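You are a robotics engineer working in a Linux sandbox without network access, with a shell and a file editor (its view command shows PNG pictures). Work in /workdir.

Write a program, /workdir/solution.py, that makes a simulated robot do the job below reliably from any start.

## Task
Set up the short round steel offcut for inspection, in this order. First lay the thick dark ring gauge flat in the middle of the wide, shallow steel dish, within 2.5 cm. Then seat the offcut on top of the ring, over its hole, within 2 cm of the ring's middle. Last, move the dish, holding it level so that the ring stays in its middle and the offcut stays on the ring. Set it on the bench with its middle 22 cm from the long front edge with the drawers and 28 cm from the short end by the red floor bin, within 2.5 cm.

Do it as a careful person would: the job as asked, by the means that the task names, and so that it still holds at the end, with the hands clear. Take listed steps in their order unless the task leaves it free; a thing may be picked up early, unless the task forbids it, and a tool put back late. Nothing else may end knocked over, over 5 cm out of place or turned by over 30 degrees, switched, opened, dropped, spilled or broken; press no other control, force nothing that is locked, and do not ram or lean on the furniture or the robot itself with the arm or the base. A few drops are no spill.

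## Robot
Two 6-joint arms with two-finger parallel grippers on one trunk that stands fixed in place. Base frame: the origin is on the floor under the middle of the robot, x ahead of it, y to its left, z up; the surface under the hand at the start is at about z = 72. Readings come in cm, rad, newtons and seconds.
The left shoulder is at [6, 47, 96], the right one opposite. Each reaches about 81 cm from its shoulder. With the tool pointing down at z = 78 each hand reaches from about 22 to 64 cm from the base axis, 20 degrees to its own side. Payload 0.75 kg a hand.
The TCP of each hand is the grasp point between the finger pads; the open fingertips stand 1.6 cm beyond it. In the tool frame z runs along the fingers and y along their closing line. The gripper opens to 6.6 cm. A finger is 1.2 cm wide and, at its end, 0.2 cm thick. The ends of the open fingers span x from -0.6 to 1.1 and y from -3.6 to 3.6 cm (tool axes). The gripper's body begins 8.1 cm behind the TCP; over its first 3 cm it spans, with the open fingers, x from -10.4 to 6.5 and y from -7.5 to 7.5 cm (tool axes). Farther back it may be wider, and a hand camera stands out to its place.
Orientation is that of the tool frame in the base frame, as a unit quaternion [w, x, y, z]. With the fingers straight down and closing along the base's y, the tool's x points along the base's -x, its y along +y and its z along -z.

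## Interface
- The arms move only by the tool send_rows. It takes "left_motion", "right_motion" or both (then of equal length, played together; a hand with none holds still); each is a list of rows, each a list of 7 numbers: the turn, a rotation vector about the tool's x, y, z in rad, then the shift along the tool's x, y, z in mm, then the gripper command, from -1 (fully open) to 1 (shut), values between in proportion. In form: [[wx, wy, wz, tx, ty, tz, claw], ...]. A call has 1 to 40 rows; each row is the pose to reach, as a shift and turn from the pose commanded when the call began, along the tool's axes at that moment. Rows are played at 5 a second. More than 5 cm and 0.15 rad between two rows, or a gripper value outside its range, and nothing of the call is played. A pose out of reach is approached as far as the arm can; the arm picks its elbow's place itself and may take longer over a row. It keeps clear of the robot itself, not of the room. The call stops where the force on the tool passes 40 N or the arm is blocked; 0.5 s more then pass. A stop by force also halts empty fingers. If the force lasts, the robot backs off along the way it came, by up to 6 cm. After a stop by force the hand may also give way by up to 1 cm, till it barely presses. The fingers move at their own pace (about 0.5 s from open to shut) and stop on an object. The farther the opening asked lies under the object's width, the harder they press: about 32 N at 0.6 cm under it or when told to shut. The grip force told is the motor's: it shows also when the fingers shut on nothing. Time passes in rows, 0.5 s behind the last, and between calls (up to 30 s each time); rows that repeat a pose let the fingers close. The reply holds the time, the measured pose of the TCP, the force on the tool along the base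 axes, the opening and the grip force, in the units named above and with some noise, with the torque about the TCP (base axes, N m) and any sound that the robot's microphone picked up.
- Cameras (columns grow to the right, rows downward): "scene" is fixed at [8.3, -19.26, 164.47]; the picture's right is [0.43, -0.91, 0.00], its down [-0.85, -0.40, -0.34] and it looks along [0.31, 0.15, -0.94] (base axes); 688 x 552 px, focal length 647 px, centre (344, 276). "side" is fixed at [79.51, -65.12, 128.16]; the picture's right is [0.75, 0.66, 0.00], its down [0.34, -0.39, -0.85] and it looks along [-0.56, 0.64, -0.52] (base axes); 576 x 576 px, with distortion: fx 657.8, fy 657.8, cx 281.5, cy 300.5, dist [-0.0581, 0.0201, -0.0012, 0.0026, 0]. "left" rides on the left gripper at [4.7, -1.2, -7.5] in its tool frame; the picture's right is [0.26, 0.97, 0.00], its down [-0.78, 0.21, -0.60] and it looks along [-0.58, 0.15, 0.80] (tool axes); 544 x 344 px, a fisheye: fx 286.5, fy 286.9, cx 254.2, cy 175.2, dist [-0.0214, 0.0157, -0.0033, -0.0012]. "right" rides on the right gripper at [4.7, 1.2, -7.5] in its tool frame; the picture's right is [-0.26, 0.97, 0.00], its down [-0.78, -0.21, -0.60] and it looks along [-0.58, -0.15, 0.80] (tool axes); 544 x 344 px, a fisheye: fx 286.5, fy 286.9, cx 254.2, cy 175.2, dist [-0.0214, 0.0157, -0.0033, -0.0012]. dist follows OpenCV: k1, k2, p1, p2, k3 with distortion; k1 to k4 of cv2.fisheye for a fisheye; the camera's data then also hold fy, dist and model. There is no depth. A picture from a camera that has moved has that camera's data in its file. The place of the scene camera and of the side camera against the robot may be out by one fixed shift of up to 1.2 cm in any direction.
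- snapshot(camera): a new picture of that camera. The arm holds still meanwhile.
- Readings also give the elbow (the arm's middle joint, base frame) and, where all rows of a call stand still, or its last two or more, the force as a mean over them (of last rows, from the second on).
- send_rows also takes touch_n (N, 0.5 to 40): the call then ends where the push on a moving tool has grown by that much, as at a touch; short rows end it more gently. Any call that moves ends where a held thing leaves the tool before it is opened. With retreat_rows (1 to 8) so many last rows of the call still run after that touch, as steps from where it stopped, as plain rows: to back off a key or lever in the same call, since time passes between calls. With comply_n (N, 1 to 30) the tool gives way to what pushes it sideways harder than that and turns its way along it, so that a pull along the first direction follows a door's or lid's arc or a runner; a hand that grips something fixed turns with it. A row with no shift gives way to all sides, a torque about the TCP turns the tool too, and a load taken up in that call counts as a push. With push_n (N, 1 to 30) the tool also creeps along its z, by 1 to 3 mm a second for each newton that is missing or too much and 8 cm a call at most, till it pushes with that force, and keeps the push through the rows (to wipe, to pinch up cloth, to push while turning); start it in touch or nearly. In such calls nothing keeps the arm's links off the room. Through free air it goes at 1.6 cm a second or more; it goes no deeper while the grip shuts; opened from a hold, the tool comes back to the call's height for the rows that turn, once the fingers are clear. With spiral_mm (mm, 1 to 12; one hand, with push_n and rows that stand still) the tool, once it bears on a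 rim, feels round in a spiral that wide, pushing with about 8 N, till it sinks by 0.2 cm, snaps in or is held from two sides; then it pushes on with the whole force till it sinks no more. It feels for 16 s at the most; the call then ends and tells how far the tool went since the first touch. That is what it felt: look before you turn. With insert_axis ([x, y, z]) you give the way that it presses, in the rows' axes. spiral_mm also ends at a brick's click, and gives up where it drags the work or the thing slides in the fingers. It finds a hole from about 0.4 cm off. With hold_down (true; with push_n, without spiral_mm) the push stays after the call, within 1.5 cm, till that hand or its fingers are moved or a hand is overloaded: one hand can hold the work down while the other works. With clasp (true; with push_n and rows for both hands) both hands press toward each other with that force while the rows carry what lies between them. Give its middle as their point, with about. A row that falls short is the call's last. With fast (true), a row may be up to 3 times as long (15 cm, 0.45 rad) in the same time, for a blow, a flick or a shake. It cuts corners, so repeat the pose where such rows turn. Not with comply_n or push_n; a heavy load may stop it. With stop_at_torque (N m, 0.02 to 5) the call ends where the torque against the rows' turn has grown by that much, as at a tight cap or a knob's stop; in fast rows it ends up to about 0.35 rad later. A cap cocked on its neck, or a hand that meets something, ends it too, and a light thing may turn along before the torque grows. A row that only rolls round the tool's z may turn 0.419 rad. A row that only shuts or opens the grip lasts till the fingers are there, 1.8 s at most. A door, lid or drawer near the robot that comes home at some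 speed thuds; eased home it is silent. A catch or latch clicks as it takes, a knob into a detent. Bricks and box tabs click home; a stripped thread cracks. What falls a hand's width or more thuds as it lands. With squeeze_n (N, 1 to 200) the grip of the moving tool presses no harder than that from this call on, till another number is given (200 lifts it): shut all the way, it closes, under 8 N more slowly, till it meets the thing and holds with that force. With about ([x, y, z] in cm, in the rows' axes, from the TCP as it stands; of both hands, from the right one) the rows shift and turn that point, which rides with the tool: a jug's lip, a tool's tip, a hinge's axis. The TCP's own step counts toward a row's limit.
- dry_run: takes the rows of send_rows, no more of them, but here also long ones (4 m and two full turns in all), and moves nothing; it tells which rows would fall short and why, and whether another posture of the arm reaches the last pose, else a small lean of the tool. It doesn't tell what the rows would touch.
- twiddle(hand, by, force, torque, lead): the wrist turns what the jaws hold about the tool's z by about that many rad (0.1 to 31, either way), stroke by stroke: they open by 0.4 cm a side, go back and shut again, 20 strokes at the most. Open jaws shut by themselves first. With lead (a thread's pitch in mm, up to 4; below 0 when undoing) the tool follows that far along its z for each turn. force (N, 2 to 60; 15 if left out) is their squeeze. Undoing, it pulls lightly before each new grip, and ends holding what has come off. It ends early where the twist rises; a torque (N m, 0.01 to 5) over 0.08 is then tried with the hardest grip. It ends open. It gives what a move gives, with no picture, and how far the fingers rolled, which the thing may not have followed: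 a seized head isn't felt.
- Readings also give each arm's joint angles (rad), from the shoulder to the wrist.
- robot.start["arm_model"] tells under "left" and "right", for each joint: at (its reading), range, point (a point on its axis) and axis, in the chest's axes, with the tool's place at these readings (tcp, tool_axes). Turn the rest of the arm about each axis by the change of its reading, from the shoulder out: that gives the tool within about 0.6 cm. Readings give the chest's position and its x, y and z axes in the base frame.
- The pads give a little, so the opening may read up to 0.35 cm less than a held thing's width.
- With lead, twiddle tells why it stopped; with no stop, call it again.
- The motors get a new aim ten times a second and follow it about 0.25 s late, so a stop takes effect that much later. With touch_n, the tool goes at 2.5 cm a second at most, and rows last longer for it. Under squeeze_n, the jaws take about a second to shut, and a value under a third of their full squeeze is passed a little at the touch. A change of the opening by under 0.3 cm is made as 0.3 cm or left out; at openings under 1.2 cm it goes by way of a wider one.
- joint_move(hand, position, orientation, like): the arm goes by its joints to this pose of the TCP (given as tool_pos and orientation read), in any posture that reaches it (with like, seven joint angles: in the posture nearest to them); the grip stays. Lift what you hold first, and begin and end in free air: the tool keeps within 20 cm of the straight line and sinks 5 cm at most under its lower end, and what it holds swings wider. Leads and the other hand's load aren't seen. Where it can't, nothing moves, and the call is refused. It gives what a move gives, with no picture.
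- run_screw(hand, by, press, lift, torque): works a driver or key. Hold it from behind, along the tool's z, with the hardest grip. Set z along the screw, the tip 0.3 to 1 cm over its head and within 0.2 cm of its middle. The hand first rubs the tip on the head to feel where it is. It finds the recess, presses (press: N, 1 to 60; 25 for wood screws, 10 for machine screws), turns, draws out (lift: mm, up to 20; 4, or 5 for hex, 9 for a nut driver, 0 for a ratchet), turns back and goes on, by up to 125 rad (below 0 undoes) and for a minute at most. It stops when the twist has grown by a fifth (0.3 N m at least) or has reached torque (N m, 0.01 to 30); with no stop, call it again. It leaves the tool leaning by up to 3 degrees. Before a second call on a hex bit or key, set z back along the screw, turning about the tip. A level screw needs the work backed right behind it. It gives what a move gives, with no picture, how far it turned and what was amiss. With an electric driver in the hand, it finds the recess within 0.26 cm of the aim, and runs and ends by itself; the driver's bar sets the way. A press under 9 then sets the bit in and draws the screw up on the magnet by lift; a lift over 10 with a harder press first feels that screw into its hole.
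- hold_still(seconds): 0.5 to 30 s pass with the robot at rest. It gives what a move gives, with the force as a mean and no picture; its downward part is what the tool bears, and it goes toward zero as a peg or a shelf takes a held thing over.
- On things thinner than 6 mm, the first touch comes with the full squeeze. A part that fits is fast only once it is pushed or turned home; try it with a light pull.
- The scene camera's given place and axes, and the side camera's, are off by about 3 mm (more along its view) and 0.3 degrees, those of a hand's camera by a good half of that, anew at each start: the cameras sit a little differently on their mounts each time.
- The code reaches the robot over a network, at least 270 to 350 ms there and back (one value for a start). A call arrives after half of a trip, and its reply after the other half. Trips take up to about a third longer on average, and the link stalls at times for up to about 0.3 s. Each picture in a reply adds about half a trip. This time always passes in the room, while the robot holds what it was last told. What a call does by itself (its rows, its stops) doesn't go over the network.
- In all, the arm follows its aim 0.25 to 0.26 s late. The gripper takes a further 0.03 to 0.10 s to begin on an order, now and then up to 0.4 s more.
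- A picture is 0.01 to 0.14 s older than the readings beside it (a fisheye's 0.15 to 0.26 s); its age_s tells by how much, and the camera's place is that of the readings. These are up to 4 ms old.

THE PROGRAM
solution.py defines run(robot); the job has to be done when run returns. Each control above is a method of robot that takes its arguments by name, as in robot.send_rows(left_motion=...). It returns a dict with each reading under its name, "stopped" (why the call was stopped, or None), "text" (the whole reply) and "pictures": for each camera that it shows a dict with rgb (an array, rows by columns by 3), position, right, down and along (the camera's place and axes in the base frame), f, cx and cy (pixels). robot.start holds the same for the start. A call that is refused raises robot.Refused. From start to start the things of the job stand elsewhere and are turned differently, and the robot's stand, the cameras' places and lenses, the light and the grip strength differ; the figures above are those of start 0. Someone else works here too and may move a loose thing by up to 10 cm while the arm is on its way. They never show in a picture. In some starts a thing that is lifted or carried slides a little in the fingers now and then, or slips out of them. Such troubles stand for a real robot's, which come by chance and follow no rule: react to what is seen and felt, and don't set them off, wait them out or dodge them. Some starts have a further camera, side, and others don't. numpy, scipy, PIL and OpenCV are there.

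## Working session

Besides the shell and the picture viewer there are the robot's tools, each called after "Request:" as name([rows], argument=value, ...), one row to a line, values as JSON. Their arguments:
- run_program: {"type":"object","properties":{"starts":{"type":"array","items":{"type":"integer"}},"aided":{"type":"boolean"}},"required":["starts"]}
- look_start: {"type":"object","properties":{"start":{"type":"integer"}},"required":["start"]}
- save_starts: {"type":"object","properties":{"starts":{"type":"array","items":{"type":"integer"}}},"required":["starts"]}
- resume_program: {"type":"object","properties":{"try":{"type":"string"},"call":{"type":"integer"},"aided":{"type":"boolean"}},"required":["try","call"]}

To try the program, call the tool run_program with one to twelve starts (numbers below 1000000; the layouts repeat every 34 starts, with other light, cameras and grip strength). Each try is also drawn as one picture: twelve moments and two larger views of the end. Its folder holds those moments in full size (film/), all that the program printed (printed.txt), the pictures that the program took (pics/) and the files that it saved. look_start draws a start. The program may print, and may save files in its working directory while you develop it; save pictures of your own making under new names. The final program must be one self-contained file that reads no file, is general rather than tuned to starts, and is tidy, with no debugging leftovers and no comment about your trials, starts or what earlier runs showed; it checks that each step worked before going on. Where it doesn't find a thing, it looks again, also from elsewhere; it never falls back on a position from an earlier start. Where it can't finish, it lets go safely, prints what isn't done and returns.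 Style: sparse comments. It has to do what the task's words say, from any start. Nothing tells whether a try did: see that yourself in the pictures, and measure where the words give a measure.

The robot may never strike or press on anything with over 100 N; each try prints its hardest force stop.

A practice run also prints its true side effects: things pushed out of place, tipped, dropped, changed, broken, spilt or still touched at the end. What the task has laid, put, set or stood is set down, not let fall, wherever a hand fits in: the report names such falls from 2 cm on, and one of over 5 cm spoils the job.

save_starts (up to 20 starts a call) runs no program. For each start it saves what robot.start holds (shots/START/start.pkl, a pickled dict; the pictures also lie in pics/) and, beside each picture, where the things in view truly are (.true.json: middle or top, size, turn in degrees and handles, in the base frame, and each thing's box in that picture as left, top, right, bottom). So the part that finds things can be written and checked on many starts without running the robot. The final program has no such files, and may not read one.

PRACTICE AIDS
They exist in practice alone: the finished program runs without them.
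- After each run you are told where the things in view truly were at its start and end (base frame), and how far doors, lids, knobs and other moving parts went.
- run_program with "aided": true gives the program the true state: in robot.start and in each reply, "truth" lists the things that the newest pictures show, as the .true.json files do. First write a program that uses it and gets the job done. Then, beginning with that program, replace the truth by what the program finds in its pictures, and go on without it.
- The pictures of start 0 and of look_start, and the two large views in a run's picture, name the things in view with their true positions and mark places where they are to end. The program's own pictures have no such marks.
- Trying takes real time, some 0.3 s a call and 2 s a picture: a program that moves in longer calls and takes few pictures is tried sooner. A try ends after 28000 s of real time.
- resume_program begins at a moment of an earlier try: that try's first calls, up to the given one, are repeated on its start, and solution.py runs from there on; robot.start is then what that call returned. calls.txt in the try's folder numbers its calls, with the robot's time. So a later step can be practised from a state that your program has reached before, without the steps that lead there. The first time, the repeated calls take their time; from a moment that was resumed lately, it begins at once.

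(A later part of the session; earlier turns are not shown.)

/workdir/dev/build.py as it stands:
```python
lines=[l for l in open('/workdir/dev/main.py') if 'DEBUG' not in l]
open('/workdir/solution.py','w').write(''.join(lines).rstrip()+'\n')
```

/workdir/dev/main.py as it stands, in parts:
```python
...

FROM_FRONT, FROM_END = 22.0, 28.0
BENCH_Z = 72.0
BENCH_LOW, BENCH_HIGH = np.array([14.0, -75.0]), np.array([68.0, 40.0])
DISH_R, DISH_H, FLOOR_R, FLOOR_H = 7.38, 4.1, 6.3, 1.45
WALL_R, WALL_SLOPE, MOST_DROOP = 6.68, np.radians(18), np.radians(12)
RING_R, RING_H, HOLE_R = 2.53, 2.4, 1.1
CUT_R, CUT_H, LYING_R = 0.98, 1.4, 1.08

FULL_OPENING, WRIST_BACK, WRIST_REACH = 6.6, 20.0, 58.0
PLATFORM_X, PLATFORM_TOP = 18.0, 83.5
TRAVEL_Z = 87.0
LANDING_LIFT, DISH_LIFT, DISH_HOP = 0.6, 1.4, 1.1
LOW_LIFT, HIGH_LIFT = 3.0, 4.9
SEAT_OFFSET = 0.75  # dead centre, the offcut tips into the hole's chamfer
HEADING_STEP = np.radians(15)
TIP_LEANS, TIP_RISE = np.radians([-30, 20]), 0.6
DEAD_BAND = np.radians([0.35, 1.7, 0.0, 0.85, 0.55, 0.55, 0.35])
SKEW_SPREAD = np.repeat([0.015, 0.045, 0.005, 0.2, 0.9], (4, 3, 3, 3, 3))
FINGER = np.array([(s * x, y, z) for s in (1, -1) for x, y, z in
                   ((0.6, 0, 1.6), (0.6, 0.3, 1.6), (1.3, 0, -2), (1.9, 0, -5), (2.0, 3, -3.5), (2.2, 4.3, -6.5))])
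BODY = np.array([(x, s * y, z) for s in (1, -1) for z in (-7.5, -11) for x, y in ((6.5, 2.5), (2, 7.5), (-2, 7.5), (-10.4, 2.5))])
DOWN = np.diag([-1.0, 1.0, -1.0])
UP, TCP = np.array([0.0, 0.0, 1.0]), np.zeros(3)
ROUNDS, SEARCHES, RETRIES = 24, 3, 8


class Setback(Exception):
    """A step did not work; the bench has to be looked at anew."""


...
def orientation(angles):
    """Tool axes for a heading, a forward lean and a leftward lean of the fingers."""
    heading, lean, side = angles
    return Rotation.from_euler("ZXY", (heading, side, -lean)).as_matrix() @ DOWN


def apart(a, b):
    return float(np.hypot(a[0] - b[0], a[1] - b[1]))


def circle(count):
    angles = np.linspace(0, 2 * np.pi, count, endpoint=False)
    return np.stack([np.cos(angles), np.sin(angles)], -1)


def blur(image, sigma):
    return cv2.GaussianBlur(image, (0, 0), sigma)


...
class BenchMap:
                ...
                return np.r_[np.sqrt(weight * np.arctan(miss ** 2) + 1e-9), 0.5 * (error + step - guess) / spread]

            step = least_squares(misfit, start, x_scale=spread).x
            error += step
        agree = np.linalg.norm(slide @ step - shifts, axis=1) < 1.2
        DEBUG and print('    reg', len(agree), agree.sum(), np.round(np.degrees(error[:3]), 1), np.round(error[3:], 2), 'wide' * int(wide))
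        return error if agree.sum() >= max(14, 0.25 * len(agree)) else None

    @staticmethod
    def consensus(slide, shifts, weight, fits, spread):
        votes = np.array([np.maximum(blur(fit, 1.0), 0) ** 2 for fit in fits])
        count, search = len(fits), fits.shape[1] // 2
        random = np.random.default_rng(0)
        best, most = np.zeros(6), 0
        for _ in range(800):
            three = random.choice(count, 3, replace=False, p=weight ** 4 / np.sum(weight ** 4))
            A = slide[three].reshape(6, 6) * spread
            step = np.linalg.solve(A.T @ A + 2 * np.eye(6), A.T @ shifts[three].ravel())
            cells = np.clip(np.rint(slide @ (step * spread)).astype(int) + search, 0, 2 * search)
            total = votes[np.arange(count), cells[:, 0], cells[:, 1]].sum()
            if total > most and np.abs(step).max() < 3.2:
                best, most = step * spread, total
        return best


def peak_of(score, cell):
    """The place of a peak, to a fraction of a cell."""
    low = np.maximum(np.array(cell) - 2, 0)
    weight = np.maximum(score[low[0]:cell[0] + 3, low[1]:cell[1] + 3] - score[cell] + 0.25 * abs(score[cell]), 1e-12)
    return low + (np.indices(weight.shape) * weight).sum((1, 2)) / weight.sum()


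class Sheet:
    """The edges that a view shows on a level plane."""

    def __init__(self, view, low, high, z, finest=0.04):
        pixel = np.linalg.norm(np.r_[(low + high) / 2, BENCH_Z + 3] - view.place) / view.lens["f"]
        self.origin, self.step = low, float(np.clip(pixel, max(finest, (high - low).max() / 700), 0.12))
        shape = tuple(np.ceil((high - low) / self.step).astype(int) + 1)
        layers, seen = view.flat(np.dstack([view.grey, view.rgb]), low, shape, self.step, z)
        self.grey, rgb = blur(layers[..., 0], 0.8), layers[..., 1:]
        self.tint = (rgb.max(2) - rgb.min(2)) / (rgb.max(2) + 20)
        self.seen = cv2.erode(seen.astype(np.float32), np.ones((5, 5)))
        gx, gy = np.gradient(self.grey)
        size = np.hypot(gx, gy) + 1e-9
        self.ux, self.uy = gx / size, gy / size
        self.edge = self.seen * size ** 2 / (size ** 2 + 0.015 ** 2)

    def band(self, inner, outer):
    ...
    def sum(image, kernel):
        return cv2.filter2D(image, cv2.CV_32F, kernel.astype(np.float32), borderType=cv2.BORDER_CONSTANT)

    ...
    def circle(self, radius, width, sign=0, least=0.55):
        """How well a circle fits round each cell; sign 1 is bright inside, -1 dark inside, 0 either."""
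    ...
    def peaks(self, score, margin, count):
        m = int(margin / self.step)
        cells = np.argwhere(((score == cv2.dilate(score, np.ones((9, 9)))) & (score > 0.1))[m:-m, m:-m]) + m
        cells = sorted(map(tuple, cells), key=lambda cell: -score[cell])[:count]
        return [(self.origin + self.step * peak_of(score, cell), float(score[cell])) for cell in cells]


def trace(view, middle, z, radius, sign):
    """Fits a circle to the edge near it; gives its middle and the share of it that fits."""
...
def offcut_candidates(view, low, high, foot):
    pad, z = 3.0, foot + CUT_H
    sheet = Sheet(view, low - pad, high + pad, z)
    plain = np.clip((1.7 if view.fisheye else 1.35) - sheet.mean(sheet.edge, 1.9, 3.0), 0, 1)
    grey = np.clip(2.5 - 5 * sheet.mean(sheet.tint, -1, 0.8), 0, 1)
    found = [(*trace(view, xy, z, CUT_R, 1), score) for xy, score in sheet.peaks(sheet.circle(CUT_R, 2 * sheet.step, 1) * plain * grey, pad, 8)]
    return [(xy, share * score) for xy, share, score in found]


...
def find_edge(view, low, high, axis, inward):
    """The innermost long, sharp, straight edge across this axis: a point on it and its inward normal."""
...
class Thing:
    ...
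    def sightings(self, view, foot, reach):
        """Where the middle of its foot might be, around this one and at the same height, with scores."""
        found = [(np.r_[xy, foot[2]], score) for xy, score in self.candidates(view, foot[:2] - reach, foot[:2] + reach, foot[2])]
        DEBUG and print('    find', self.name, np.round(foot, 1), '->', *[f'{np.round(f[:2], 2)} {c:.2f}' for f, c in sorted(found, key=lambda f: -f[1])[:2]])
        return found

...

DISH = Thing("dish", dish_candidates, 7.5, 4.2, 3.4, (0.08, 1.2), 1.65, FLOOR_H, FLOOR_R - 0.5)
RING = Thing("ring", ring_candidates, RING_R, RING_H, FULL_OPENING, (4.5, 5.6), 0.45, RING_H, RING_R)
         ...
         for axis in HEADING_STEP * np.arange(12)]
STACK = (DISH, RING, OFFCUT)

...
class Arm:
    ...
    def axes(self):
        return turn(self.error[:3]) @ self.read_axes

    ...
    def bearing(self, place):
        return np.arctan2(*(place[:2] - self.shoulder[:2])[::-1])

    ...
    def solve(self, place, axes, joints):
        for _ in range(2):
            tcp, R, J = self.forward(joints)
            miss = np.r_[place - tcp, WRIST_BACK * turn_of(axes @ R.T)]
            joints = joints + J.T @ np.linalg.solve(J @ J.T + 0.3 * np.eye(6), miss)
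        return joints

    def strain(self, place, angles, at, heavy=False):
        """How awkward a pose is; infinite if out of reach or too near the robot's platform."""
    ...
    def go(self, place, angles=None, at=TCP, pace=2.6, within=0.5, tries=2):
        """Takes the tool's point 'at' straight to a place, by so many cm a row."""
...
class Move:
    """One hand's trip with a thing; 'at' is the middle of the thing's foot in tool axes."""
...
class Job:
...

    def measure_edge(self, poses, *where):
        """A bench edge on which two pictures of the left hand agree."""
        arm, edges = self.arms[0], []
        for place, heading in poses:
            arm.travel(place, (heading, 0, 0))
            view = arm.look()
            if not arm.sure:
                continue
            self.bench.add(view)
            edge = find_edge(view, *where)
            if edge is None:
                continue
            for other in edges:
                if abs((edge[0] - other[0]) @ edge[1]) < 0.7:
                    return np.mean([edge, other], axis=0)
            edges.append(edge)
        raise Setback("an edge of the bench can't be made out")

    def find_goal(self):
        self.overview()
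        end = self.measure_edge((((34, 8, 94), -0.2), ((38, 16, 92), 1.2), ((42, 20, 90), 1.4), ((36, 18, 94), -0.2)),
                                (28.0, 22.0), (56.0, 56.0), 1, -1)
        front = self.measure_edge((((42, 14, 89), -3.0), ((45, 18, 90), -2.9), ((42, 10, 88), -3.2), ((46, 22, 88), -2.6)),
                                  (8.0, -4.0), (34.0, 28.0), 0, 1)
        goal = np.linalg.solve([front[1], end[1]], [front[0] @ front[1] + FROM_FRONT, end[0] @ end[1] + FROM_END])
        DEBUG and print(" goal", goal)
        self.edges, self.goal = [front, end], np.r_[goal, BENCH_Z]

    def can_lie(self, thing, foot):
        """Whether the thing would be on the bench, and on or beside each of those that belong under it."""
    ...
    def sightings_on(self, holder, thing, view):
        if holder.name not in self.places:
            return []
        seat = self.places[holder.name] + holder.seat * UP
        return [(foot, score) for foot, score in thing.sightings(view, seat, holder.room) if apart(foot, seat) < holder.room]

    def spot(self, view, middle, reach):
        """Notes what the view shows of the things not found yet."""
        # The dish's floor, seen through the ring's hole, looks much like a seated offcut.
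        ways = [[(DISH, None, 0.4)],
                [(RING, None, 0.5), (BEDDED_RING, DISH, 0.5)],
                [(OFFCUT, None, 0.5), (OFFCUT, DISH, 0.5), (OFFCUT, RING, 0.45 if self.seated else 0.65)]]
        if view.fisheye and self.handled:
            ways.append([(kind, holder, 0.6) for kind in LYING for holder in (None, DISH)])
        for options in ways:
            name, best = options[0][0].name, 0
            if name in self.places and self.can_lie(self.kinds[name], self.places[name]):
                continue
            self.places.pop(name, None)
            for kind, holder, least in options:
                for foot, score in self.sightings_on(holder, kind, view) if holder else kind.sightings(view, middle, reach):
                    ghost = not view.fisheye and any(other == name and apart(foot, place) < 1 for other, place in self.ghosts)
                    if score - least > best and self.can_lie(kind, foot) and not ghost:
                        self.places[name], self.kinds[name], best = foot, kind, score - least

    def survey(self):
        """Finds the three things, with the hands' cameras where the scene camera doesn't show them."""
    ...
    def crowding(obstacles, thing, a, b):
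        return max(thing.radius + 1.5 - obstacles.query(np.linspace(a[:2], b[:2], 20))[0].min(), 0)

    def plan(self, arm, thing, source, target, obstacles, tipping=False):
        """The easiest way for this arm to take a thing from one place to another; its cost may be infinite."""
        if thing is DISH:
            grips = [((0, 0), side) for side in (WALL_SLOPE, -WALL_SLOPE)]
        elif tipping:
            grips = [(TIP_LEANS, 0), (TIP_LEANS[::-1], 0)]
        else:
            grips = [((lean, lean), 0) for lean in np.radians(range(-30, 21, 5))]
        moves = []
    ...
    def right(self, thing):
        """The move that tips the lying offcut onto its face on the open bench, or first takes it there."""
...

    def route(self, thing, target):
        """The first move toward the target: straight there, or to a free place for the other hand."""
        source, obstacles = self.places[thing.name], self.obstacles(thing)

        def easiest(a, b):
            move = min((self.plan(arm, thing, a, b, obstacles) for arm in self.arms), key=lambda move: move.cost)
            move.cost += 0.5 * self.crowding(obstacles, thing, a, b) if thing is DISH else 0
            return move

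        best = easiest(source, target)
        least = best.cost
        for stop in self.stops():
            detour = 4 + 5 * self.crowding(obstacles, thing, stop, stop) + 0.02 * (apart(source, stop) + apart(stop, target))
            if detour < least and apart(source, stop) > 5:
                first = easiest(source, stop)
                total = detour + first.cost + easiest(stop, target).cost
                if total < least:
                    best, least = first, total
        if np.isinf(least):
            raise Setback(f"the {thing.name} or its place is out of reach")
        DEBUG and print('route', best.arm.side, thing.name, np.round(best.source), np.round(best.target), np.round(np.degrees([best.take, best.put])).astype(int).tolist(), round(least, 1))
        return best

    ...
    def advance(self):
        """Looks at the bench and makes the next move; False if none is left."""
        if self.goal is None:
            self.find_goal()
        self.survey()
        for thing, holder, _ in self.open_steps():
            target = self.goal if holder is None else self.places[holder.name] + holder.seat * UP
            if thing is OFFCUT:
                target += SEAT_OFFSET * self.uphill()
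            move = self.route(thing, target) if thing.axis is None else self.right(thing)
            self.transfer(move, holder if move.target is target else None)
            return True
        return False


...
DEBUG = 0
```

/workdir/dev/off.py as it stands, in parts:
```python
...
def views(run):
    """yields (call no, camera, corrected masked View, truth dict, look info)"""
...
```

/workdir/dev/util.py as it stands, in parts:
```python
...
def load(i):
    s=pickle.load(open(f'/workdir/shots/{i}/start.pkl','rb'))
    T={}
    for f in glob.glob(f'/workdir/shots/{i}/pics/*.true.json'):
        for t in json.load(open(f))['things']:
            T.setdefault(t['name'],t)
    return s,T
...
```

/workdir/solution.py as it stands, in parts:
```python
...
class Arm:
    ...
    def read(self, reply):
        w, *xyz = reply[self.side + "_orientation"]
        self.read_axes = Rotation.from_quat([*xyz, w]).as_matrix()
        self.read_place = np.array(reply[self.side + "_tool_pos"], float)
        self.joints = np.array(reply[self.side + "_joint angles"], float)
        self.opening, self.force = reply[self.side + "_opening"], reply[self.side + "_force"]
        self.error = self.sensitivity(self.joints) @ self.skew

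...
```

```bash
cd /workdir/dev; python3 build.py; wc -l ../solution.py; python3 - <<'E'
import ast,re
src=open('/workdir/solution.py').read(); t=ast.parse(src)
names=[]
for n in ast.walk(t):
    if isinstance(n,(ast.FunctionDef,ast.ClassDef)): names.append(n.name)
    if isinstance(n,ast.Name) and isinstance(n.ctx,ast.Store): names.append(n.id)
    if isinstance(n,ast.Attribute) and isinstance(n.ctx,ast.Store): names.append(n.attr)
    if isinstance(n,ast.alias): names.append((n.asname or n.name).split('.')[0])
    if isinstance(n,ast.arg): names.append(n.arg)
print('used once:',[n for n in set(names) if len(re.findall(r'\b'+n+r'\b',src))<2])
for f in ast.walk(t):
    if isinstance(f,ast.FunctionDef):
        st={n.id for n in ast.walk(f) if isinstance(n,ast.Name) and isinstance(n.ctx,ast.Store)}|{a.arg for a in f.args.args}
        ld={n.id for n in ast.walk(f) if isinstance(n,ast.Name) and isinstance(n.ctx,ast.Load)}
        if st-ld-{'_','self'}: print(f.name,st-ld-{'_'})
print('long lines',[(i+1,len(l)) for i,l in enumerate(src.split('\n')) if len(l)>125])
E
grep -n "#" ../solution.py
```

```text
1086 ../solution.py
used once: ['run']
long lines [(40, 130), (340, 144), (388, 130), (426, 129), (614, 132), (761, 126), (824, 130), (832, 128), (834, 129), (839, 133), (847, 127), (941, 134)]
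33:SEAT_OFFSET = 0.75  # dead centre, the offcut tips into the hole's chamfer
86:# Pictures
350:    # Complex numbers in the offcut's own axes; 'shear' is how far a point seems to shift for each cm of height.
408:# Things
416:    gap: float  # opening of the fingers on the way in
417:    widths: tuple  # openings that mean it is held
418:    tips: float  # height of the fingertips over its foot
419:    seat: float = 0.0  # height at which it bears another thing
420:    room: float = 0.0  # how far from its middle that thing may lie
421:    faint: float = 0.35  # least score that confirms it where it was seen before
422:    axis: float = None  # heading of its axis, if it lies on its side
455:# Arms
565:        if abs(self.force[2]) > 17:  # a straining shoulder is not urged any harder
671:# The job
692:        self.handled, self.seated = False, False  # whether the offcut has been gripped, and put on the ring
748:        # The dish's floor, seen through the ring's hole, looks much like a seated offcut.
821:                if taking and tipping:  # across its round side
```

```bash
cd /workdir/dev; awk 'length>120 && !/DEBUG/ {print NR": "$0}' main.py
```

```text
40: BODY = np.array([(x, s * y, z) for s in (1, -1) for z in (-7.5, -11) for x, y in ((6.5, 2.5), (2, 7.5), (-2, 7.5), (-10.4, 2.5))])
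171:         corner = np.rint((view.place[:2] + 12 * view.axes[2, :2] - self.ORIGIN) / self.STEP).astype(int) - self.WINDOW // 2
333:     found = [(*trace(view, xy, z, RING_R, 0), score) for xy, score in sheet.peaks(sheet.circle(RING_R, 0.2) * dark, pad, 3)]
342:     found = [(*trace(view, xy, z, CUT_R, 1), score) for xy, score in sheet.peaks(sheet.circle(CUT_R, 2 * sheet.step, 1) * plain * grey, pad, 8)]
390:     grey, seen = (np.moveaxis(image, axis, 0) for image in (blur(grey, 1.0), cv2.erode(seen.astype(np.float32), np.ones((7, 7)))))
429:         found = [(np.r_[xy, foot[2]], score) for xy, score in self.candidates(view, foot[:2] - reach, foot[:2] + reach, foot[2])]
454: LYING = [Thing("offcut", partial(lying_candidates, axis), 1.25, 2 * LYING_R, 3.6, (1.0, 2.7), 0.3, faint=0.45, axis=axis)
620:         poses = [(self.bearing(place) + swing, lean, 0) for swing in np.radians(range(-90, 91, 30)) for lean in (-0.2, 0, 0.2, 0.4)]
733:         front = self.measure_edge((((42, 14, 89), -3.0), ((45, 18, 90), -2.9), ((42, 10, 88), -3.2), ((46, 22, 88), -2.6)),
754:         return [(foot, score) for foot, score in thing.sightings(view, seat, holder.room) if apart(foot, seat) < holder.room]
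770:                 for foot, score in self.sightings_on(holder, kind, view) if holder else kind.sightings(view, middle, reach):
771:                     ghost = not view.fisheye and any(other == name and apart(foot, place) < 1 for other, place in self.ghosts)
828:             fingers = np.array([(0, s * (thing.gap / 2 + out), z) for s in (1, -1) for out, z in ((0.3, 1.6), (2, -2))]) - at
835:                 costs = np.max([[arm.strain(foot, (h, lean, side + d), at, heavy) for h in headings] for d in {0, droop}], axis=0)
843:             cost = take_costs[:, None] + put_costs + (0.5 if wall else 0.1) * np.abs(takes[:, None] - puts) + 12 * leans[0] ** 2
845:             moves.append(Move(arm, thing, source, target, at, (takes[i], leans[0], side), (puts[j], leans[1], side), cost[i, j]))
850:         return [np.array([max(self.goal[0] + dx, PLATFORM_X + 13), y, BENCH_Z]) for dx in (-10, -4, 2) for y in (-16, -10, -4, 2, 8)]
858:             tips = [self.plan(arm, thing, source, stop + TIP_RISE * UP, obstacles, True) for arm in self.arms for stop in free]
878:             detour = 4 + 5 * self.crowding(obstacles, thing, stop, stop) + 0.02 * (apart(source, stop) + apart(stop, target))
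949:         near = np.flatnonzero(np.linalg.norm(path - self.places["dish"][:2], axis=1) < DISH.radius + move.thing.radius + 4)
957:             arm.go([*xy[:2], BENCH_Z + lift], arm.angles + share * (angles - arm.angles), move.at, pace=1.2 if k else 0.5, within=0.3)
```

```bash
cd /workdir/dev; cp main.py main_v6d.py; python3 - <<'E'
s=open('main.py').read()
def rep(a,b):
    global s
    assert s.count(a)==1,(a,s.count(a))
    s=s.replace(a,b)
def between(a,b,new):
    global s
    i=s.index(a); j=s.index(b,i)
    s=s[:i]+new+s[j:]

between("FROM_FRONT, FROM_END = 22.0","class Setback",'''FROM_FRONT, FROM_END = 22.0, 28.0
BENCH_Z = 72.0
BENCH_LOW, BENCH_HIGH = np.array([14.0, -75.0]), np.array([68.0, 40.0])
DISH_R, DISH_H, FLOOR_R, FLOOR_H = 7.38, 4.1, 6.3, 1.45
WALL_R, WALL_SLOPE, MOST_DROOP = 6.68, np.radians(18), np.radians(12)
RING_R, RING_H, HOLE_R = 2.53, 2.4, 1.1
CUT_R, CUT_H, LYING_R = 0.98, 1.4, 1.08

FULL_OPENING, WRIST_BACK, WRIST_REACH = 6.6, 20.0, 58.0
PLATFORM_X, PLATFORM_TOP = 18.0, 83.5
DEAD_BAND = np.radians([0.35, 1.7, 0.0, 0.85, 0.55, 0.55, 0.35])
SKEW_SPREAD = np.repeat([0.015, 0.045, 0.005, 0.2, 0.9], (4, 3, 3, 3, 3))
FINGER = np.array([(s * x, y, z) for s in (1, -1) for x, y, z in
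                   ((0.6, 0, 1.6), (0.6, 0.3, 1.6), (1.3, 0, -2), (1.9, 0, -5), (2.0, 3, -3.5), (2.2, 4.3, -6.5))])
BODY = np.array([(x, s * y, z) for s in (1, -1) for z in (-7.5, -11) for x, y in
                 ((6.5, 2.5), (2, 7.5), (-2, 7.5), (-10.4, 2.5))])
DOWN = np.diag([-1.0, 1.0, -1.0])
UP, TCP = np.array([0.0, 0.0, 1.0]), np.zeros(3)

TRAVEL_Z = 87.0
LOW_LIFT, HIGH_LIFT = 3.0, 4.9
LANDING_LIFT, DISH_LIFT, DISH_HOP = 0.6, 1.4, 1.1
SEAT_OFFSET = 0.75  # keeps the offcut from tipping into the hole's chamfer
HEADING_STEP = np.radians(15)
TIP_LEANS, TIP_RISE = np.radians([-30, 20]), 0.6
ROUNDS, SEARCHES, RETRIES = 24, 3, 8


''')
rep("""        corner = np.rint((view.place[:2] + 12 * view.axes[2, :2] - self.ORIGIN) / self.STEP).astype(int) - self.WINDOW // 2
""","""        middle = view.place[:2] + 12 * view.axes[2, :2]
        corner = np.rint((middle - self.ORIGIN) / self.STEP).astype(int) - self.WINDOW // 2
""")
rep("""    found = [(*trace(view, xy, z, RING_R, 0), score) for xy, score in sheet.peaks(sheet.circle(RING_R, 0.2) * dark, pad, 3)]
""","""    fit = sheet.circle(RING_R, 0.2)
    found = [(*trace(view, xy, z, RING_R, 0), score) for xy, score in sheet.peaks(fit * dark, pad, 3)]
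""")
rep("""    plain = np.clip((1.7 if view.fisheye else 1.35)""","""    fit = sheet.circle(CUT_R, 2 * sheet.step, 1)
    plain = np.clip((1.7 if view.fisheye else 1.35)""")
rep("sheet.peaks(sheet.circle(CUT_R, 2 * sheet.step, 1) * plain * grey, pad, 8)","sheet.peaks(fit * plain * grey, pad, 8)")
rep("""    grey, seen = (np.moveaxis(image, axis, 0) for image in (blur(grey, 1.0), cv2.erode(seen.astype(np.float32), np.ones((7, 7)))))
""","""    grey = np.moveaxis(blur(grey, 1.0), axis, 0)
    seen = np.moveaxis(cv2.erode(seen.astype(np.float32), np.ones((7, 7))), axis, 0)
""")
rep("""        found = [(np.r_[xy, foot[2]], score) for xy, score in self.candidates(view, foot[:2] - reach, foot[:2] + reach, foot[2])]
        DEBUG and print('    find', self.name, np.round(foot, 1), '->', *[f'{np.round(f[:2], 2)} {c:.2f}' for f, c in sorted(found, key=lambda f: -f[1])[:2]])
        return found
""","""        found = self.candidates(view, foot[:2] - reach, foot[:2] + reach, foot[2])
        DEBUG and print('    find', self.name, np.round(foot, 1), '->', *[f'{np.round(f[:2], 2)} {c:.2f}' for f, c in sorted(found, key=lambda f: -f[1])[:2]])
        return [(np.r_[xy, foot[2]], score) for xy, score in found]
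""")
between('DISH = Thing("dish"','STACK = (',
'''DISH = Thing("dish", dish_candidates, radius=7.5, height=4.2, gap=3.4, widths=(0.08, 1.2), tips=1.65,
             seat=FLOOR_H, room=FLOOR_R - 0.5)
RING = Thing("ring", ring_candidates, radius=RING_R, height=RING_H, gap=FULL_OPENING, widths=(4.5, 5.6), tips=0.45,
             seat=RING_H, room=RING_R)
BEDDED_RING = replace(RING, candidates=bedded_ring_candidates)
OFFCUT = Thing("offcut", offcut_candidates, radius=1.1, height=CUT_H, gap=4.6, widths=(1.6, 2.5), tips=0.3, faint=0.22)
LYING = [Thing("offcut", partial(lying_candidates, axis), radius=1.25, height=2 * LYING_R, gap=3.6, widths=(1.0, 2.7),
               tips=0.3, faint=0.45, axis=axis) for axis in HEADING_STEP * np.arange(12)]
''')
rep("""        poses = [(self.bearing(place) + swing, lean, 0) for swing in np.radians(range(-90, 91, 30)) for lean in (-0.2, 0, 0.2, 0.4)]
""","""        headings = self.bearing(place) + np.radians(range(-90, 91, 30))
        poses = [(heading, lean, 0) for heading in headings for lean in (-0.2, 0, 0.2, 0.4)]
""")
between("        end = self.measure_edge(","        goal = np.linalg.solve(",
'''        over_end = [((34, 8, 94), -0.2), ((38, 16, 92), 1.2), ((42, 20, 90), 1.4), ((36, 18, 94), -0.2)]
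        over_front = [((42, 14, 89), -3.0), ((45, 18, 90), -2.9), ((42, 10, 88), -3.2), ((46, 22, 88), -2.6)]
        end = self.measure_edge(over_end, low=(28.0, 22.0), high=(56.0, 56.0), axis=1, inward=-1)
        front = self.measure_edge(over_front, low=(8.0, -4.0), high=(34.0, 28.0), axis=0, inward=1)
''')
rep("def measure_edge(self, poses, *where):","def measure_edge(self, poses, **where):")
rep("find_edge(view, *where)","find_edge(view, **where)")
rep("""        return [(foot, score) for foot, score in thing.sightings(view, seat, holder.room) if apart(foot, seat) < holder.room]
""","""        return [found for found in thing.sightings(view, seat, holder.room) if apart(found[0], seat) < holder.room]
""")
rep("""            self.places.pop(name, None)
            for kind, holder, least in options:
                for foot, score in self.sightings_on(holder, kind, view) if holder else kind.sightings(view, middle, reach):
                    ghost = not view.fisheye and any(other == name and apart(foot, place) < 1 for other, place in self.ghosts)
                    if score - least > best and self.can_lie(kind, foot) and not ghost:
                        self.places[name], self.kinds[name], best = foot, kind, score - least
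""","""            self.places.pop(name, None)
            refuted = [place for other, place in self.refuted if other == name and not view.fisheye]
            for kind, holder, least in options:
                found = self.sightings_on(holder, kind, view) if holder else kind.sightings(view, middle, reach)
                for foot, score in found:
                    if score - least > best and self.can_lie(kind, foot) and all(apart(foot, p) > 1 for p in refuted):
                        self.places[name], self.kinds[name], best = foot, kind, score - least
""")
s=s.replace("self.ghosts","self.refuted")
between("    def plan(self, arm, thing","    def route(self, thing, target):",
'''    @staticmethod
    def headings(arm, thing, foot, lean, side, at, obstacles, taking):
        """The headings that the hand might have with the thing at this place, and what each costs."""
        headings = HEADING_STEP * (np.rint(arm.bearing(foot) / HEADING_STEP) + np.arange(-8, 9))
        sides, heavy = {side, side + np.sign(side) * MOST_DROOP}, thing is DISH and taking
        costs = np.max([[arm.strain(foot, (h, lean, s), at, heavy) for h in headings] for s in sides], axis=0)
        if taking or foot[2] < BENCH_Z + 1:
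            fingers = [(0, s * (thing.gap / 2 + out), z) for s in (1, -1) for out, z in ((0.3, 1.6), (2, -2))] - at
            room = obstacles.query([(foot + fingers @ orientation((h, lean, side)).T)[:, :2] for h in headings])[0]
            costs += (np.maximum(2.5 - room, 0) ** 2).sum(1)
        return headings, costs

    def plan(self, arm, thing, source, target, obstacles, tipping=False):
        """The easiest way for this arm to take a thing from one place to another; its cost may be infinite."""
        if thing is DISH:
            grips = [(0, 0, side) for side in (WALL_SLOPE, -WALL_SLOPE)]
        elif tipping:
            grips = [(*TIP_LEANS, 0), (*TIP_LEANS[::-1], 0)]
        else:
            grips = [(lean, lean, 0) for lean in np.radians(range(-30, 21, 5))]
        moves = []
        for take_lean, put_lean, side in grips:
            depth = thing.tips + 0.5 + 0.3 * abs(np.sin(take_lean))
            at = (0, 0, 1.1) + (0, np.sign(side) * WALL_R, -depth) @ orientation((0, take_lean, side))
            takes, take_costs = self.headings(arm, thing, source, take_lean, side, at, obstacles, True)
            puts, put_costs = self.headings(arm, thing, target, put_lean, side, at, obstacles, False)
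            take_costs += [1.5 * self.failed_grips.count((arm, thing.name, heading)) for heading in takes]
            if tipping:  # it has to be taken across its round side
                take_costs[np.abs(np.sin(takes - thing.axis)) > 0.1] = np.inf
            swing = (0.5 if thing is DISH else 0.1) * np.abs(takes[:, None] - puts)
            cost = take_costs[:, None] + put_costs + swing + 12 * take_lean ** 2
            i, j = np.unravel_index(cost.argmin(), cost.shape)
            take, put = (takes[i], take_lean, side), (puts[j], put_lean, side)
            moves.append(Move(arm, thing, source, target, at, take, put, cost[i, j]))
        return min(moves, key=lambda move: move.cost)

    def stops(self):
        """Places on the bench that both hands may reach."""
        xs = [max(self.goal[0] + dx, PLATFORM_X + 13) for dx in (-10, -4, 2)]
        return [np.array([x, y, BENCH_Z]) for x in xs for y in (-16, -10, -4, 2, 8)]

    def stand_up(self, thing):
        """The move that tips the lying offcut onto its face on the open bench, or first takes it there."""
        source, obstacles = self.places[thing.name], self.obstacles(thing)
        free = [stop for stop in self.stops() if obstacles.query(stop[:2])[0] > 8] or self.stops()
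        ways = [(arm, stop) for arm in self.arms for stop in free]
        moves = [self.plan(arm, thing, source, stop, obstacles) for arm, stop in ways]
        if source[2] == BENCH_Z and obstacles.query(source[:2])[0] > 5:
            tips = [self.plan(arm, thing, source, stop + TIP_RISE * UP, obstacles, True) for arm, stop in ways]
            moves = [move for move in tips if move.cost < 12] or moves
        best = min(moves, key=lambda move: move.cost + 0.02 * apart(source, move.target))
        if np.isinf(best.cost):
            raise Setback(f"the {thing.name} is out of reach")
        DEBUG and print('route', best.arm.side, 'lying', np.round(best.source), np.round(best.target, 1), np.round(np.degrees([best.take, best.put])).astype(int).tolist(), round(best.cost, 1))
        return best

''')
rep("else self.right(thing)","else self.stand_up(thing)")
rep("""            detour = 4 + 5 * self.crowding(obstacles, thing, stop, stop) + 0.02 * (apart(source, stop) + apart(stop, target))
""","""            way = apart(source, stop) + apart(stop, target)
            detour = 4 + 5 * self.crowding(obstacles, thing, stop, stop) + 0.02 * way
""")
rep("""        near = np.flatnonzero(np.linalg.norm(path - self.places["dish"][:2], axis=1) < DISH.radius + move.thing.radius + 4)
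""","""        from_dish = np.linalg.norm(path - self.places["dish"][:2], axis=1)
        near = np.flatnonzero(from_dish < DISH.radius + move.thing.radius + 4)
""")
rep("""            arm.go([*xy[:2], BENCH_Z + lift], arm.angles + share * (angles - arm.angles), move.at, pace=1.2 if k else 0.5, within=0.3)
""","""            turned = arm.angles + share * (angles - arm.angles)
            arm.go([*xy[:2], BENCH_Z + lift], turned, move.at, pace=1.2 if k else 0.5, within=0.3)
""")
open('main.py','w').write(s)
E
awk 'length>120 && !/DEBUG/ {print NR": "$0}' main.py
cat > equiv.py <<'E'
import pickle,numpy as np,main as N,main_v6d as O,off
class R:
    start=pickle.load(open('/workdir/shots/7/start.pkl','rb'))
rnd=np.random.default_rng(0); bad=0
for k in range(14):
    P={'dish':np.r_[rnd.uniform([30,-45],[55,-15]),72],'ring':np.r_[rnd.uniform([25,-10],[52,5]),72],'offcut':np.r_[rnd.uniform([25,-20],[52,5]),72]}
    out=[]
    for M in (N,O):
        j=M.Job(R); j.goal=np.array([41.,12,72]); j.places=dict(P); j.clutter=np.array([[54.,-5],[56,-5]])
        mv=[j.route(M.RING,P['dish']+1.45*M.UP),j.route(M.DISH,j.goal)]
        if k<4: mv.append((getattr(j,'stand_up',None) or j.right)(M.LYING[3*k]))
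        out.append(np.concatenate([np.r_[m.target,m.at,m.take,m.put,m.cost] for m in mv]))
    bad+=not np.allclose(*out)
print('plan differences',bad)
V=off.views('027_start70')
for n,cam,v,T,info in V[10:40:3]:
    c=np.r_[v.place[:2],72] if cam!='scene' else np.array([41,-17,72.])
    for a in ('DISH','RING','BEDDED_RING','OFFCUT'):
        x,y=[[np.r_[f,s] for f,s in getattr(M,a).sightings(v,c,12)] for M in (N,O)]
        assert np.allclose(x,y)
for n,cam,v,T,info in V[1:5]:
    for w in (((28.0, 22.0), (56.0, 56.0), 1, -1),((8.0, -4.0), (34.0, 28.0), 0, 1)):
        x,y=N.find_edge(v,*w),O.find_edge(v,*w); assert (x is None and y is None) or np.allclose(x,y)
print('same')
E
time python3 equiv.py
```

```text
plan differences 0
same
real	0m21.675s
user	0m21.276s
sys	0m0.723s
```

```bash
cd /workdir/dev; grep -l "out of reach" ../runs/*/dbg.txt; cat > moved.py <<'E'
import glob,off,numpy as np,main as M
from multiprocessing import Pool
def one(d):
    run=d.split('/')[-1]
    try: L=off.log(run)
    except Exception: return []
    T={}; out=[]; n=0; claw={}; touched=0
    for name,kw,o in L:
        if not o: continue
        n+=1
        if name=='send_rows':
            for s in('left','right'):
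                if s+'_motion' in kw and kw[s+'_motion'][-1][-1]==1:
                    for k in T:
                        if M.apart(o[s+'_tool_pos'],T[k][0])<10: T[k][1]=True
        for t in o.get('truth',[]):
            k=t['name'].split()[-1]
            if k in('gauge','dish','offcut'):
                c=np.array(t['centre'])
                if k in T and not T[k][1] and M.apart(c,T[k][0])>2.5 and abs(c[2]-T[k][0][2])<0.1 and c[2]<74.3:
                    r=lambda p:round(min(M.apart(p,(6,47)),M.apart(p,(6,-47))))
                    out.append(f"{run} {n} {k} {T[k][0][:2]} -> {c[:2]} by {M.apart(c,T[k][0]):.1f} reach {r(T[k][0])} -> {r(c)}")
                hold=any(o.get(s+'_grip_force',0)>10 for s in('left','right'))
                T[k]=[c,hold and k in T and T[k][1]]
    return out
ds=[d for d in sorted(glob.glob('/workdir/runs/0*_start*')) if int(d.split('/')[-1][:3])>=13]
with Pool(2) as p: print('\n'.join(sum(p.map(one,ds),[])))
E
python3 moved.py
```

```text
../runs/006_start7/dbg.txt
016_start10 20 gauge [ 39.7 -11. ] -> [ 37.2 -15.6] by 5.2 reach 49 -> 44
016_start4 20 gauge [ 49.7 -23.5] -> [ 52.6 -14.8] by 9.2 reach 50 -> 57
016_start8 20 gauge [36.   8.7] -> [42.1  1.6] by 9.4 reach 49 -> 58
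017_start17 20 gauge [44.5 -8.3] -> [ 49.6 -12.3] by 6.5 reach 55 -> 56
017_start21 20 gauge [ 49.3 -16.8] -> [ 50.4 -26.3] by 9.6 reach 53 -> 49
017_start23 20 gauge [42.4 -8.2] -> [36.  -9.2] by 6.5 reach 53 -> 48
017_start27 20 gauge [46.2 12. ] -> [39.3 14.8] by 7.4 reach 53 -> 46
018_start28 20 gauge [ 38.5 -14.3] -> [ 43.2 -11.3] by 5.6 reach 46 -> 52
022_start39 21 dish [ 44.9 -47.5] -> [ 38.6 -43.6] by 7.4 reach 39 -> 33
024_start54 9 gauge [ 30.2 -22.7] -> [ 31.  -14.3] by 8.4 reach 34 -> 41
024_start59 9 gauge [ 41.8 -13. ] -> [ 35.  -18.8] by 8.9 reach 49 -> 40
025_start56 9 gauge [ 55.1 -18.8] -> [ 61.4 -18.4] by 6.3 reach 57 -> 62
027_start68 52 gauge [31.4 -3.9] -> [24.3 -6.3] by 7.5 reach 50 -> 45
027_start82 20 gauge [28.9 -9.6] -> [ 35.9 -11.4] by 7.2 reach 44 -> 46
027_start83 20 gauge [ 36.3 -16.4] -> [ 42.9 -10.8] by 8.7 reach 43 -> 52
```

```bash
cd /workdir/dev; python3 - <<'E'
s=open('main.py').read()
def rep(a,b):
    global s
    assert s.count(a)==1,(a,s.count(a))
    s=s.replace(a,b)
rep("for lean in np.radians(range(-30, 21, 5))]","for lean in np.radians(range(-30, 31, 5))]")
rep("""            cost = take_costs[:, None] + put_costs + swing + 12 * take_lean ** 2
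""","""            leaning = 12 * take_lean ** 2 + 8 * (take_lean > EASY_LEAN)
            cost = take_costs[:, None] + put_costs + swing + leaning
""")
rep("HEADING_STEP = np.radians(15)","HEADING_STEP, EASY_LEAN = np.radians([15, 22])")
open('main.py','w').write(s)
E
sed 's/np.radians(range(-30, 31, 5))/np.radians([30])/' main.py > /tmp/m.py; cat /tmp/m.py tail.py > ../solution.py
```

```text
(no output)
```

Request:
run_program(starts=[115,102], aided=true)

```text
start 115: the program ran to its end; ended at 298 s after 145 calls; force stops 0; side effects: none; picture: runs/028_start115/film.png
truly, at the start (base frame, cm): thread ring gauge middle [48.8, -4.2, 73.2], turned -50.0 degrees; steel parts dish middle [57.8, -31.6, 74.1], turned 16.0 degrees; steel offcut middle [51.8, 2.4, 72.7], turned 132.0 degrees; steel bench top top [59.0, -60.0, 72.0], turned 180.0 degrees; bolt middle [65.5, -2.0, 72.9], turned 180.0 degrees; left bench drawer middle [42.5, -10.0, 60.3], slid to 0.0 (shut 0.0, open 38.0); infeed switch middle [71.6, -27.0, 79.7], turned to 0.0 degrees (shut 0.0, open 60.0); bronze drive nut middle [76.0, 7.0, 74.0], turned -140.0 degrees; outfeed switch middle [71.6, -34.0, 79.7], turned to 0.0 degrees (shut 0.0, open 60.0); bronze drive nut middle [75.0, -2.0, 74.0], turned -160.0 degrees; green start button middle [71.6, -41.0, 79.1], slid to -0.0 (shut 0.0, open 0.4)
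truly, at the end (base frame, cm): thread ring gauge middle [46.6, 12.3, 74.6], turned -69.0 degrees; steel parts dish middle [45.9, 12.0, 74.1], turned 26.0 degrees; steel offcut middle [46.5, 12.1, 76.5], turned 114.0 degrees; steel bench top top [59.0, -60.0, 72.0], turned 180.0 degrees; red emergency stop middle [73.0, -61.3, 80.9], slid to 0.0 (shut 0.0, open 0.6); blue reset button middle [71.6, -54.0, 79.1], slid to -0.0 (shut 0.0, open 0.4); black stop button middle [71.6, -47.5, 79.1], slid to -0.0 (shut 0.0, open 0.4); green start button middle [71.6, -41.0, 79.1], slid to -0.0 (shut 0.0, open 0.4)
truly, parts that move: left bench drawer slides from 0 (shut) to 380 (open) mm: 0 at the start, 0 to 0 on the way, 0 at the end; infeed switch turns from 0 (shut) to 60 (open) degrees: 0 at the start, 0 to 0 on the way, 0 at the end; outfeed switch turns from 0 (shut) to 60 (open) degrees: 0 at the start, 0 to 0 on the way, 0 at the end; green start button slides from 0 (shut) to 4 (open) mm: -0 at the start, -0 to -0 on the way, -0 at the end; red emergency stop slides from 0 (shut) to 6 (open) mm: 0 at the start, 0 to 0 on the way, 0 at the end; blue reset button slides from 0 (shut) to 4 (open) mm: -0 at the start, -0 to -0 on the way, -0 at the end; black stop button slides from 0 (shut) to 4 (open) mm: -0 at the start, -0 to -0 on the way, -0 at the end; coolant pump switch turns from 0 (shut) to 60 (open) degrees: 60 at the start, 60 to 60 on the way, 60 at the end
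Done.
RESULT ring 0.8 offcut 0.2 tilt 11 goal 0.1 most dish tilt 4

start 102: the program ran to its end; ended at 307 s after 149 calls; force stops 0; side effects: none; picture: runs/028_start102/film.png
truly, at the start (base frame, cm): thread ring gauge middle [51.6, 4.3, 73.2], turned -104.0 degrees; steel parts dish middle [37.8, -34.8, 74.1], turned -86.0 degrees; steel offcut middle [46.4, -5.9, 72.7], turned 91.0 degrees; steel bench top top [54.0, -60.0, 72.0], turned 180.0 degrees; outfeed switch middle [66.6, -34.0, 79.7], turned to 0.0 degrees (shut 0.0, open 60.0); green start button middle [66.6, -41.0, 79.1], slid to -0.0 (shut 0.0, open 0.4); infeed switch middle [66.6, -27.0, 79.7], turned to 0.0 degrees (shut 0.0, open 60.0); black stop button middle [66.6, -47.5, 79.1], slid to -0.0 (shut 0.0, open 0.4); bolt middle [61.5, -2.0, 72.9], turned 180.0 degrees; work lamp switch middle [76.5, -34.0, 79.7], turned to 60.0 degrees (shut 0.0, open 60.0); white jog dies button middle [76.5, -41.0, 79.1], slid to -0.0 (shut 0.0, open 0.4); coolant pump switch middle [76.5, -27.0, 79.7], turned to 60.0 degrees (shut 0.0, open 60.0); grey jog pusher button middle [76.5, -47.5, 79.1], slid to -0.0 (shut 0.0, open 0.4); red emergency stop middle [68.0, -61.3, 80.9], slid to 0.0 (shut 0.0, open 0.6); bronze drive nut middle [70.0, -2.0, 74.0], turned -160.0 degrees; bronze drive nut middle [71.0, 7.0, 74.0], turned -140.0 degrees
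truly, at the end (base frame, cm): thread ring gauge middle [41.1, 12.6, 74.6], turned -164.0 degrees; steel parts dish middle [41.1, 12.3, 74.1], turned -82.0 degrees; steel offcut middle [41.0, 11.9, 76.5], turned 79.0 degrees; steel bench top top [54.0, -60.0, 72.0], turned 180.0 degrees; red emergency stop middle [68.0, -61.3, 80.9], slid to 0.0 (shut 0.0, open 0.6); green start button middle [66.6, -41.0, 79.1], slid to -0.0 (shut 0.0, open 0.4); outfeed switch middle [66.6, -34.0, 79.7], turned to 0.0 degrees (shut 0.0, open 60.0)
truly, parts that move: outfeed switch turns from 0 (shut) to 60 (open) degrees: 0 at the start, 0 to 0 on the way, 0 at the end; green start button slides from 0 (shut) to 4 (open) mm: -0 at the start, -0 to -0 on the way, -0 at the end; infeed switch turns from 0 (shut) to 60 (open) degrees: 0 at the start, 0 to 0 on the way, 0 at the end; black stop button slides from 0 (shut) to 4 (open) mm: -0 at the start, -0 to -0 on the way, -0 at the end; work lamp switch turns from 0 (shut) to 60 (open) degrees: 60 at the start, 60 to 60 on the way, 60 at the end; white jog dies button slides from 0 (shut) to 4 (open) mm: -0 at the start, -0 to -0 on the way, -0 at the end; coolant pump switch turns from 0 (shut) to 60 (open) degrees: 60 at the start, 60 to 60 on the way, 60 at the end; grey jog pusher button slides from 0 (shut) to 4 (open) mm: -0 at the start, -0 to -0 on the way, -0 at the end
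Setback: the ring is not where it was.
Done.
RESULT ring 0.3 offcut 0.7 tilt 0 goal 0.3 most dish tilt 5
```

```bash
cd /workdir/dev; cat seat.py; python3 seat.py 022 2>&1 | cut -c1-200 | head -20; python3 seat.py 027 2>&1 | cut -c1-200 | head -20; python3 seat.py 028 | cut -c1-200
```

```text
import glob,re,ast,collections
rows=collections.defaultdict(list)
for f in sorted(glob.glob('/workdir/runs/*/dbg.txt')):
    T={}
    for l in open(f):
        m=re.match(r"  \[\d+ \w+\] (\{.*\})",l)
        if not m: continue
        try: new=ast.literal_eval(m[1])
        except Exception: continue
        T.update(new)
        if len(T)==3 and 'offcut' in new:
            o,g,d=T['offcut'],T['gauge'],T['dish']
            r=((o[0][0]-g[0][0])**2+(o[0][1]-g[0][1])**2)**.5; dz=o[0][2]-g[0][2]
            if r<1.3 and dz<2.05 and d[1]<=1 and g[1]<=1: rows[round(r,1)].append((o[1],round(dz,1),f.split('/')[-2]))
for r in sorted(rows):
    c=collections.Counter(t for t,_,_ in rows[r]); print(r,len(rows[r]),sorted(c.items()))
    big={(n,t,z) for t,z,n in rows[r] if t>12}
    if big: print('    ',sorted(big)[:14])
0.0 5 [(1, 1), (8, 1), (10, 1), (22, 1), (55, 1)]
     [('013_start0', 55, 1.9), ('020_start31', 22, 1.9)]
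0.1 55 [(5, 1), (8, 8), (9, 12), (10, 10), (11, 7), (12, 5), (13, 2), (14, 2), (15, 2), (17, 2), (18, 2), (22, 1), (23, 1)]
     [('020_start1', 13, 1.9), ('020_start31', 14, 1.9), ('020_start31', 15, 1.9), ('020_start31', 22, 1.9), ('021_start1', 18, 1.9), ('021_start16', 17, 1.9), ('021_start16', 23, 1.9), ('021_start31'
0.2 29 [(1, 1), (8, 1), (10, 6), (11, 7), (12, 4), (13, 6), (15, 2), (16, 1), (22, 1)]
     [('020_start31', 13, 1.9), ('020_start31', 15, 1.9), ('020_start31', 22, 1.9), ('021_start1', 13, 1.9), ('021_start31', 13, 1.9), ('022_start50', 15, 1.9), ('022_start50', 16, 1.9), ('022_start61
0.3 8 [(0, 2), (1, 3), (6, 1), (9, 1), (10, 1)]
0.4 25 [(0, 13), (1, 11), (2, 1)]
0.5 44 [(0, 24), (1, 20)]
0.6 60 [(0, 27), (1, 33)]
0.7 115 [(0, 52), (1, 63)]
0.8 132 [(0, 71), (1, 60), (2, 1)]
0.9 132 [(0, 61), (1, 71)]
1.0 63 [(0, 32), (1, 31)]
1.1 34 [(0, 17), (1, 16), (2, 1)]
1.2 22 [(0, 7), (1, 15)]
1.3 5 [(0, 3), (1, 2)]
0.0 5 [(1, 1), (8, 1), (10, 1), (22, 1), (55, 1)]
     [('013_start0', 55, 1.9), ('020_start31', 22, 1.9)]
0.1 55 [(5, 1), (8, 8), (9, 12), (10, 10), (11, 7), (12, 5), (13, 2), (14, 2), (15, 2), (17, 2), (18, 2), (22, 1), (23, 1)]
     [('020_start1', 13, 1.9), ('020_start31', 14, 1.9), ('020_start31', 15, 1.9), ('020_start31', 22, 1.9), ('021_start1', 18, 1.9), ('021_start16', 17, 1.9), ('021_start16', 23, 1.9), ('021_start31'
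0.2 29 [(1, 1), (8, 1), (10, 6), (11, 7), (12, 4), (13, 6), (15, 2), (16, 1), (22, 1)]
     [('020_start31', 13, 1.9), ('020_start31', 15, 1.9), ('020_start31', 22, 1.9), ('021_start1', 13, 1.9), ('021_start31', 13, 1.9), ('022_start50', 15, 1.9), ('022_start50', 16, 1.9), ('022_start61
0.3 8 [(0, 2), (1, 3), (6, 1), (9, 1), (10, 1)]
0.4 25 [(0, 13), (1, 11), (2, 1)]
0.5 44 [(0, 24), (1, 20)]
0.6 60 [(0, 27), (1, 33)]
0.7 115 [(0, 52), (1, 63)]
0.8 132 [(0, 71), (1, 60), (2, 1)]
0.9 132 [(0, 61), (1, 71)]
1.0 63 [(0, 32), (1, 31)]
1.1 34 [(0, 17), (1, 16), (2, 1)]
1.2 22 [(0, 7), (1, 15)]
1.3 5 [(0, 3), (1, 2)]
0.0 5 [(1, 1), (8, 1), (10, 1), (22, 1), (55, 1)]
     [('013_start0', 55, 1.9), ('020_start31', 22, 1.9)]
0.1 55 [(5, 1), (8, 8), (9, 12), (10, 10), (11, 7), (12, 5), (13, 2), (14, 2), (15, 2), (17, 2), (18, 2), (22, 1), (23, 1)]
     [('020_start1', 13, 1.9), ('020_start31', 14, 1.9), ('020_start31', 15, 1.9), ('020_start31', 22, 1.9), ('021_start1', 18, 1.9), ('021_start16', 17, 1.9), ('021_start16', 23, 1.9), ('021_start31'
0.2 29 [(1, 1), (8, 1), (10, 6), (11, 7), (12, 4), (13, 6), (15, 2), (16, 1), (22, 1)]
     [('020_start31', 13, 1.9), ('020_start31', 15, 1.9), ('020_start31', 22, 1.9), ('021_start1', 13, 1.9), ('021_start31', 13, 1.9), ('022_start50', 15, 1.9), ('022_start50', 16, 1.9), ('022_start61
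0.3 8 [(0, 2), (1, 3), (6, 1), (9, 1), (10, 1)]
0.4 25 [(0, 13), (1, 11), (2, 1)]
0.5 44 [(0, 24), (1, 20)]
0.6 60 [(0, 27), (1, 33)]
0.7 115 [(0, 52), (1, 63)]
0.8 132 [(0, 71), (1, 60), (2, 1)]
0.9 132 [(0, 61), (1, 71)]
1.0 63 [(0, 32), (1, 31)]
1.1 34 [(0, 17), (1, 16), (2, 1)]
1.2 22 [(0, 7), (1, 15)]
1.3 5 [(0, 3), (1, 2)]
```

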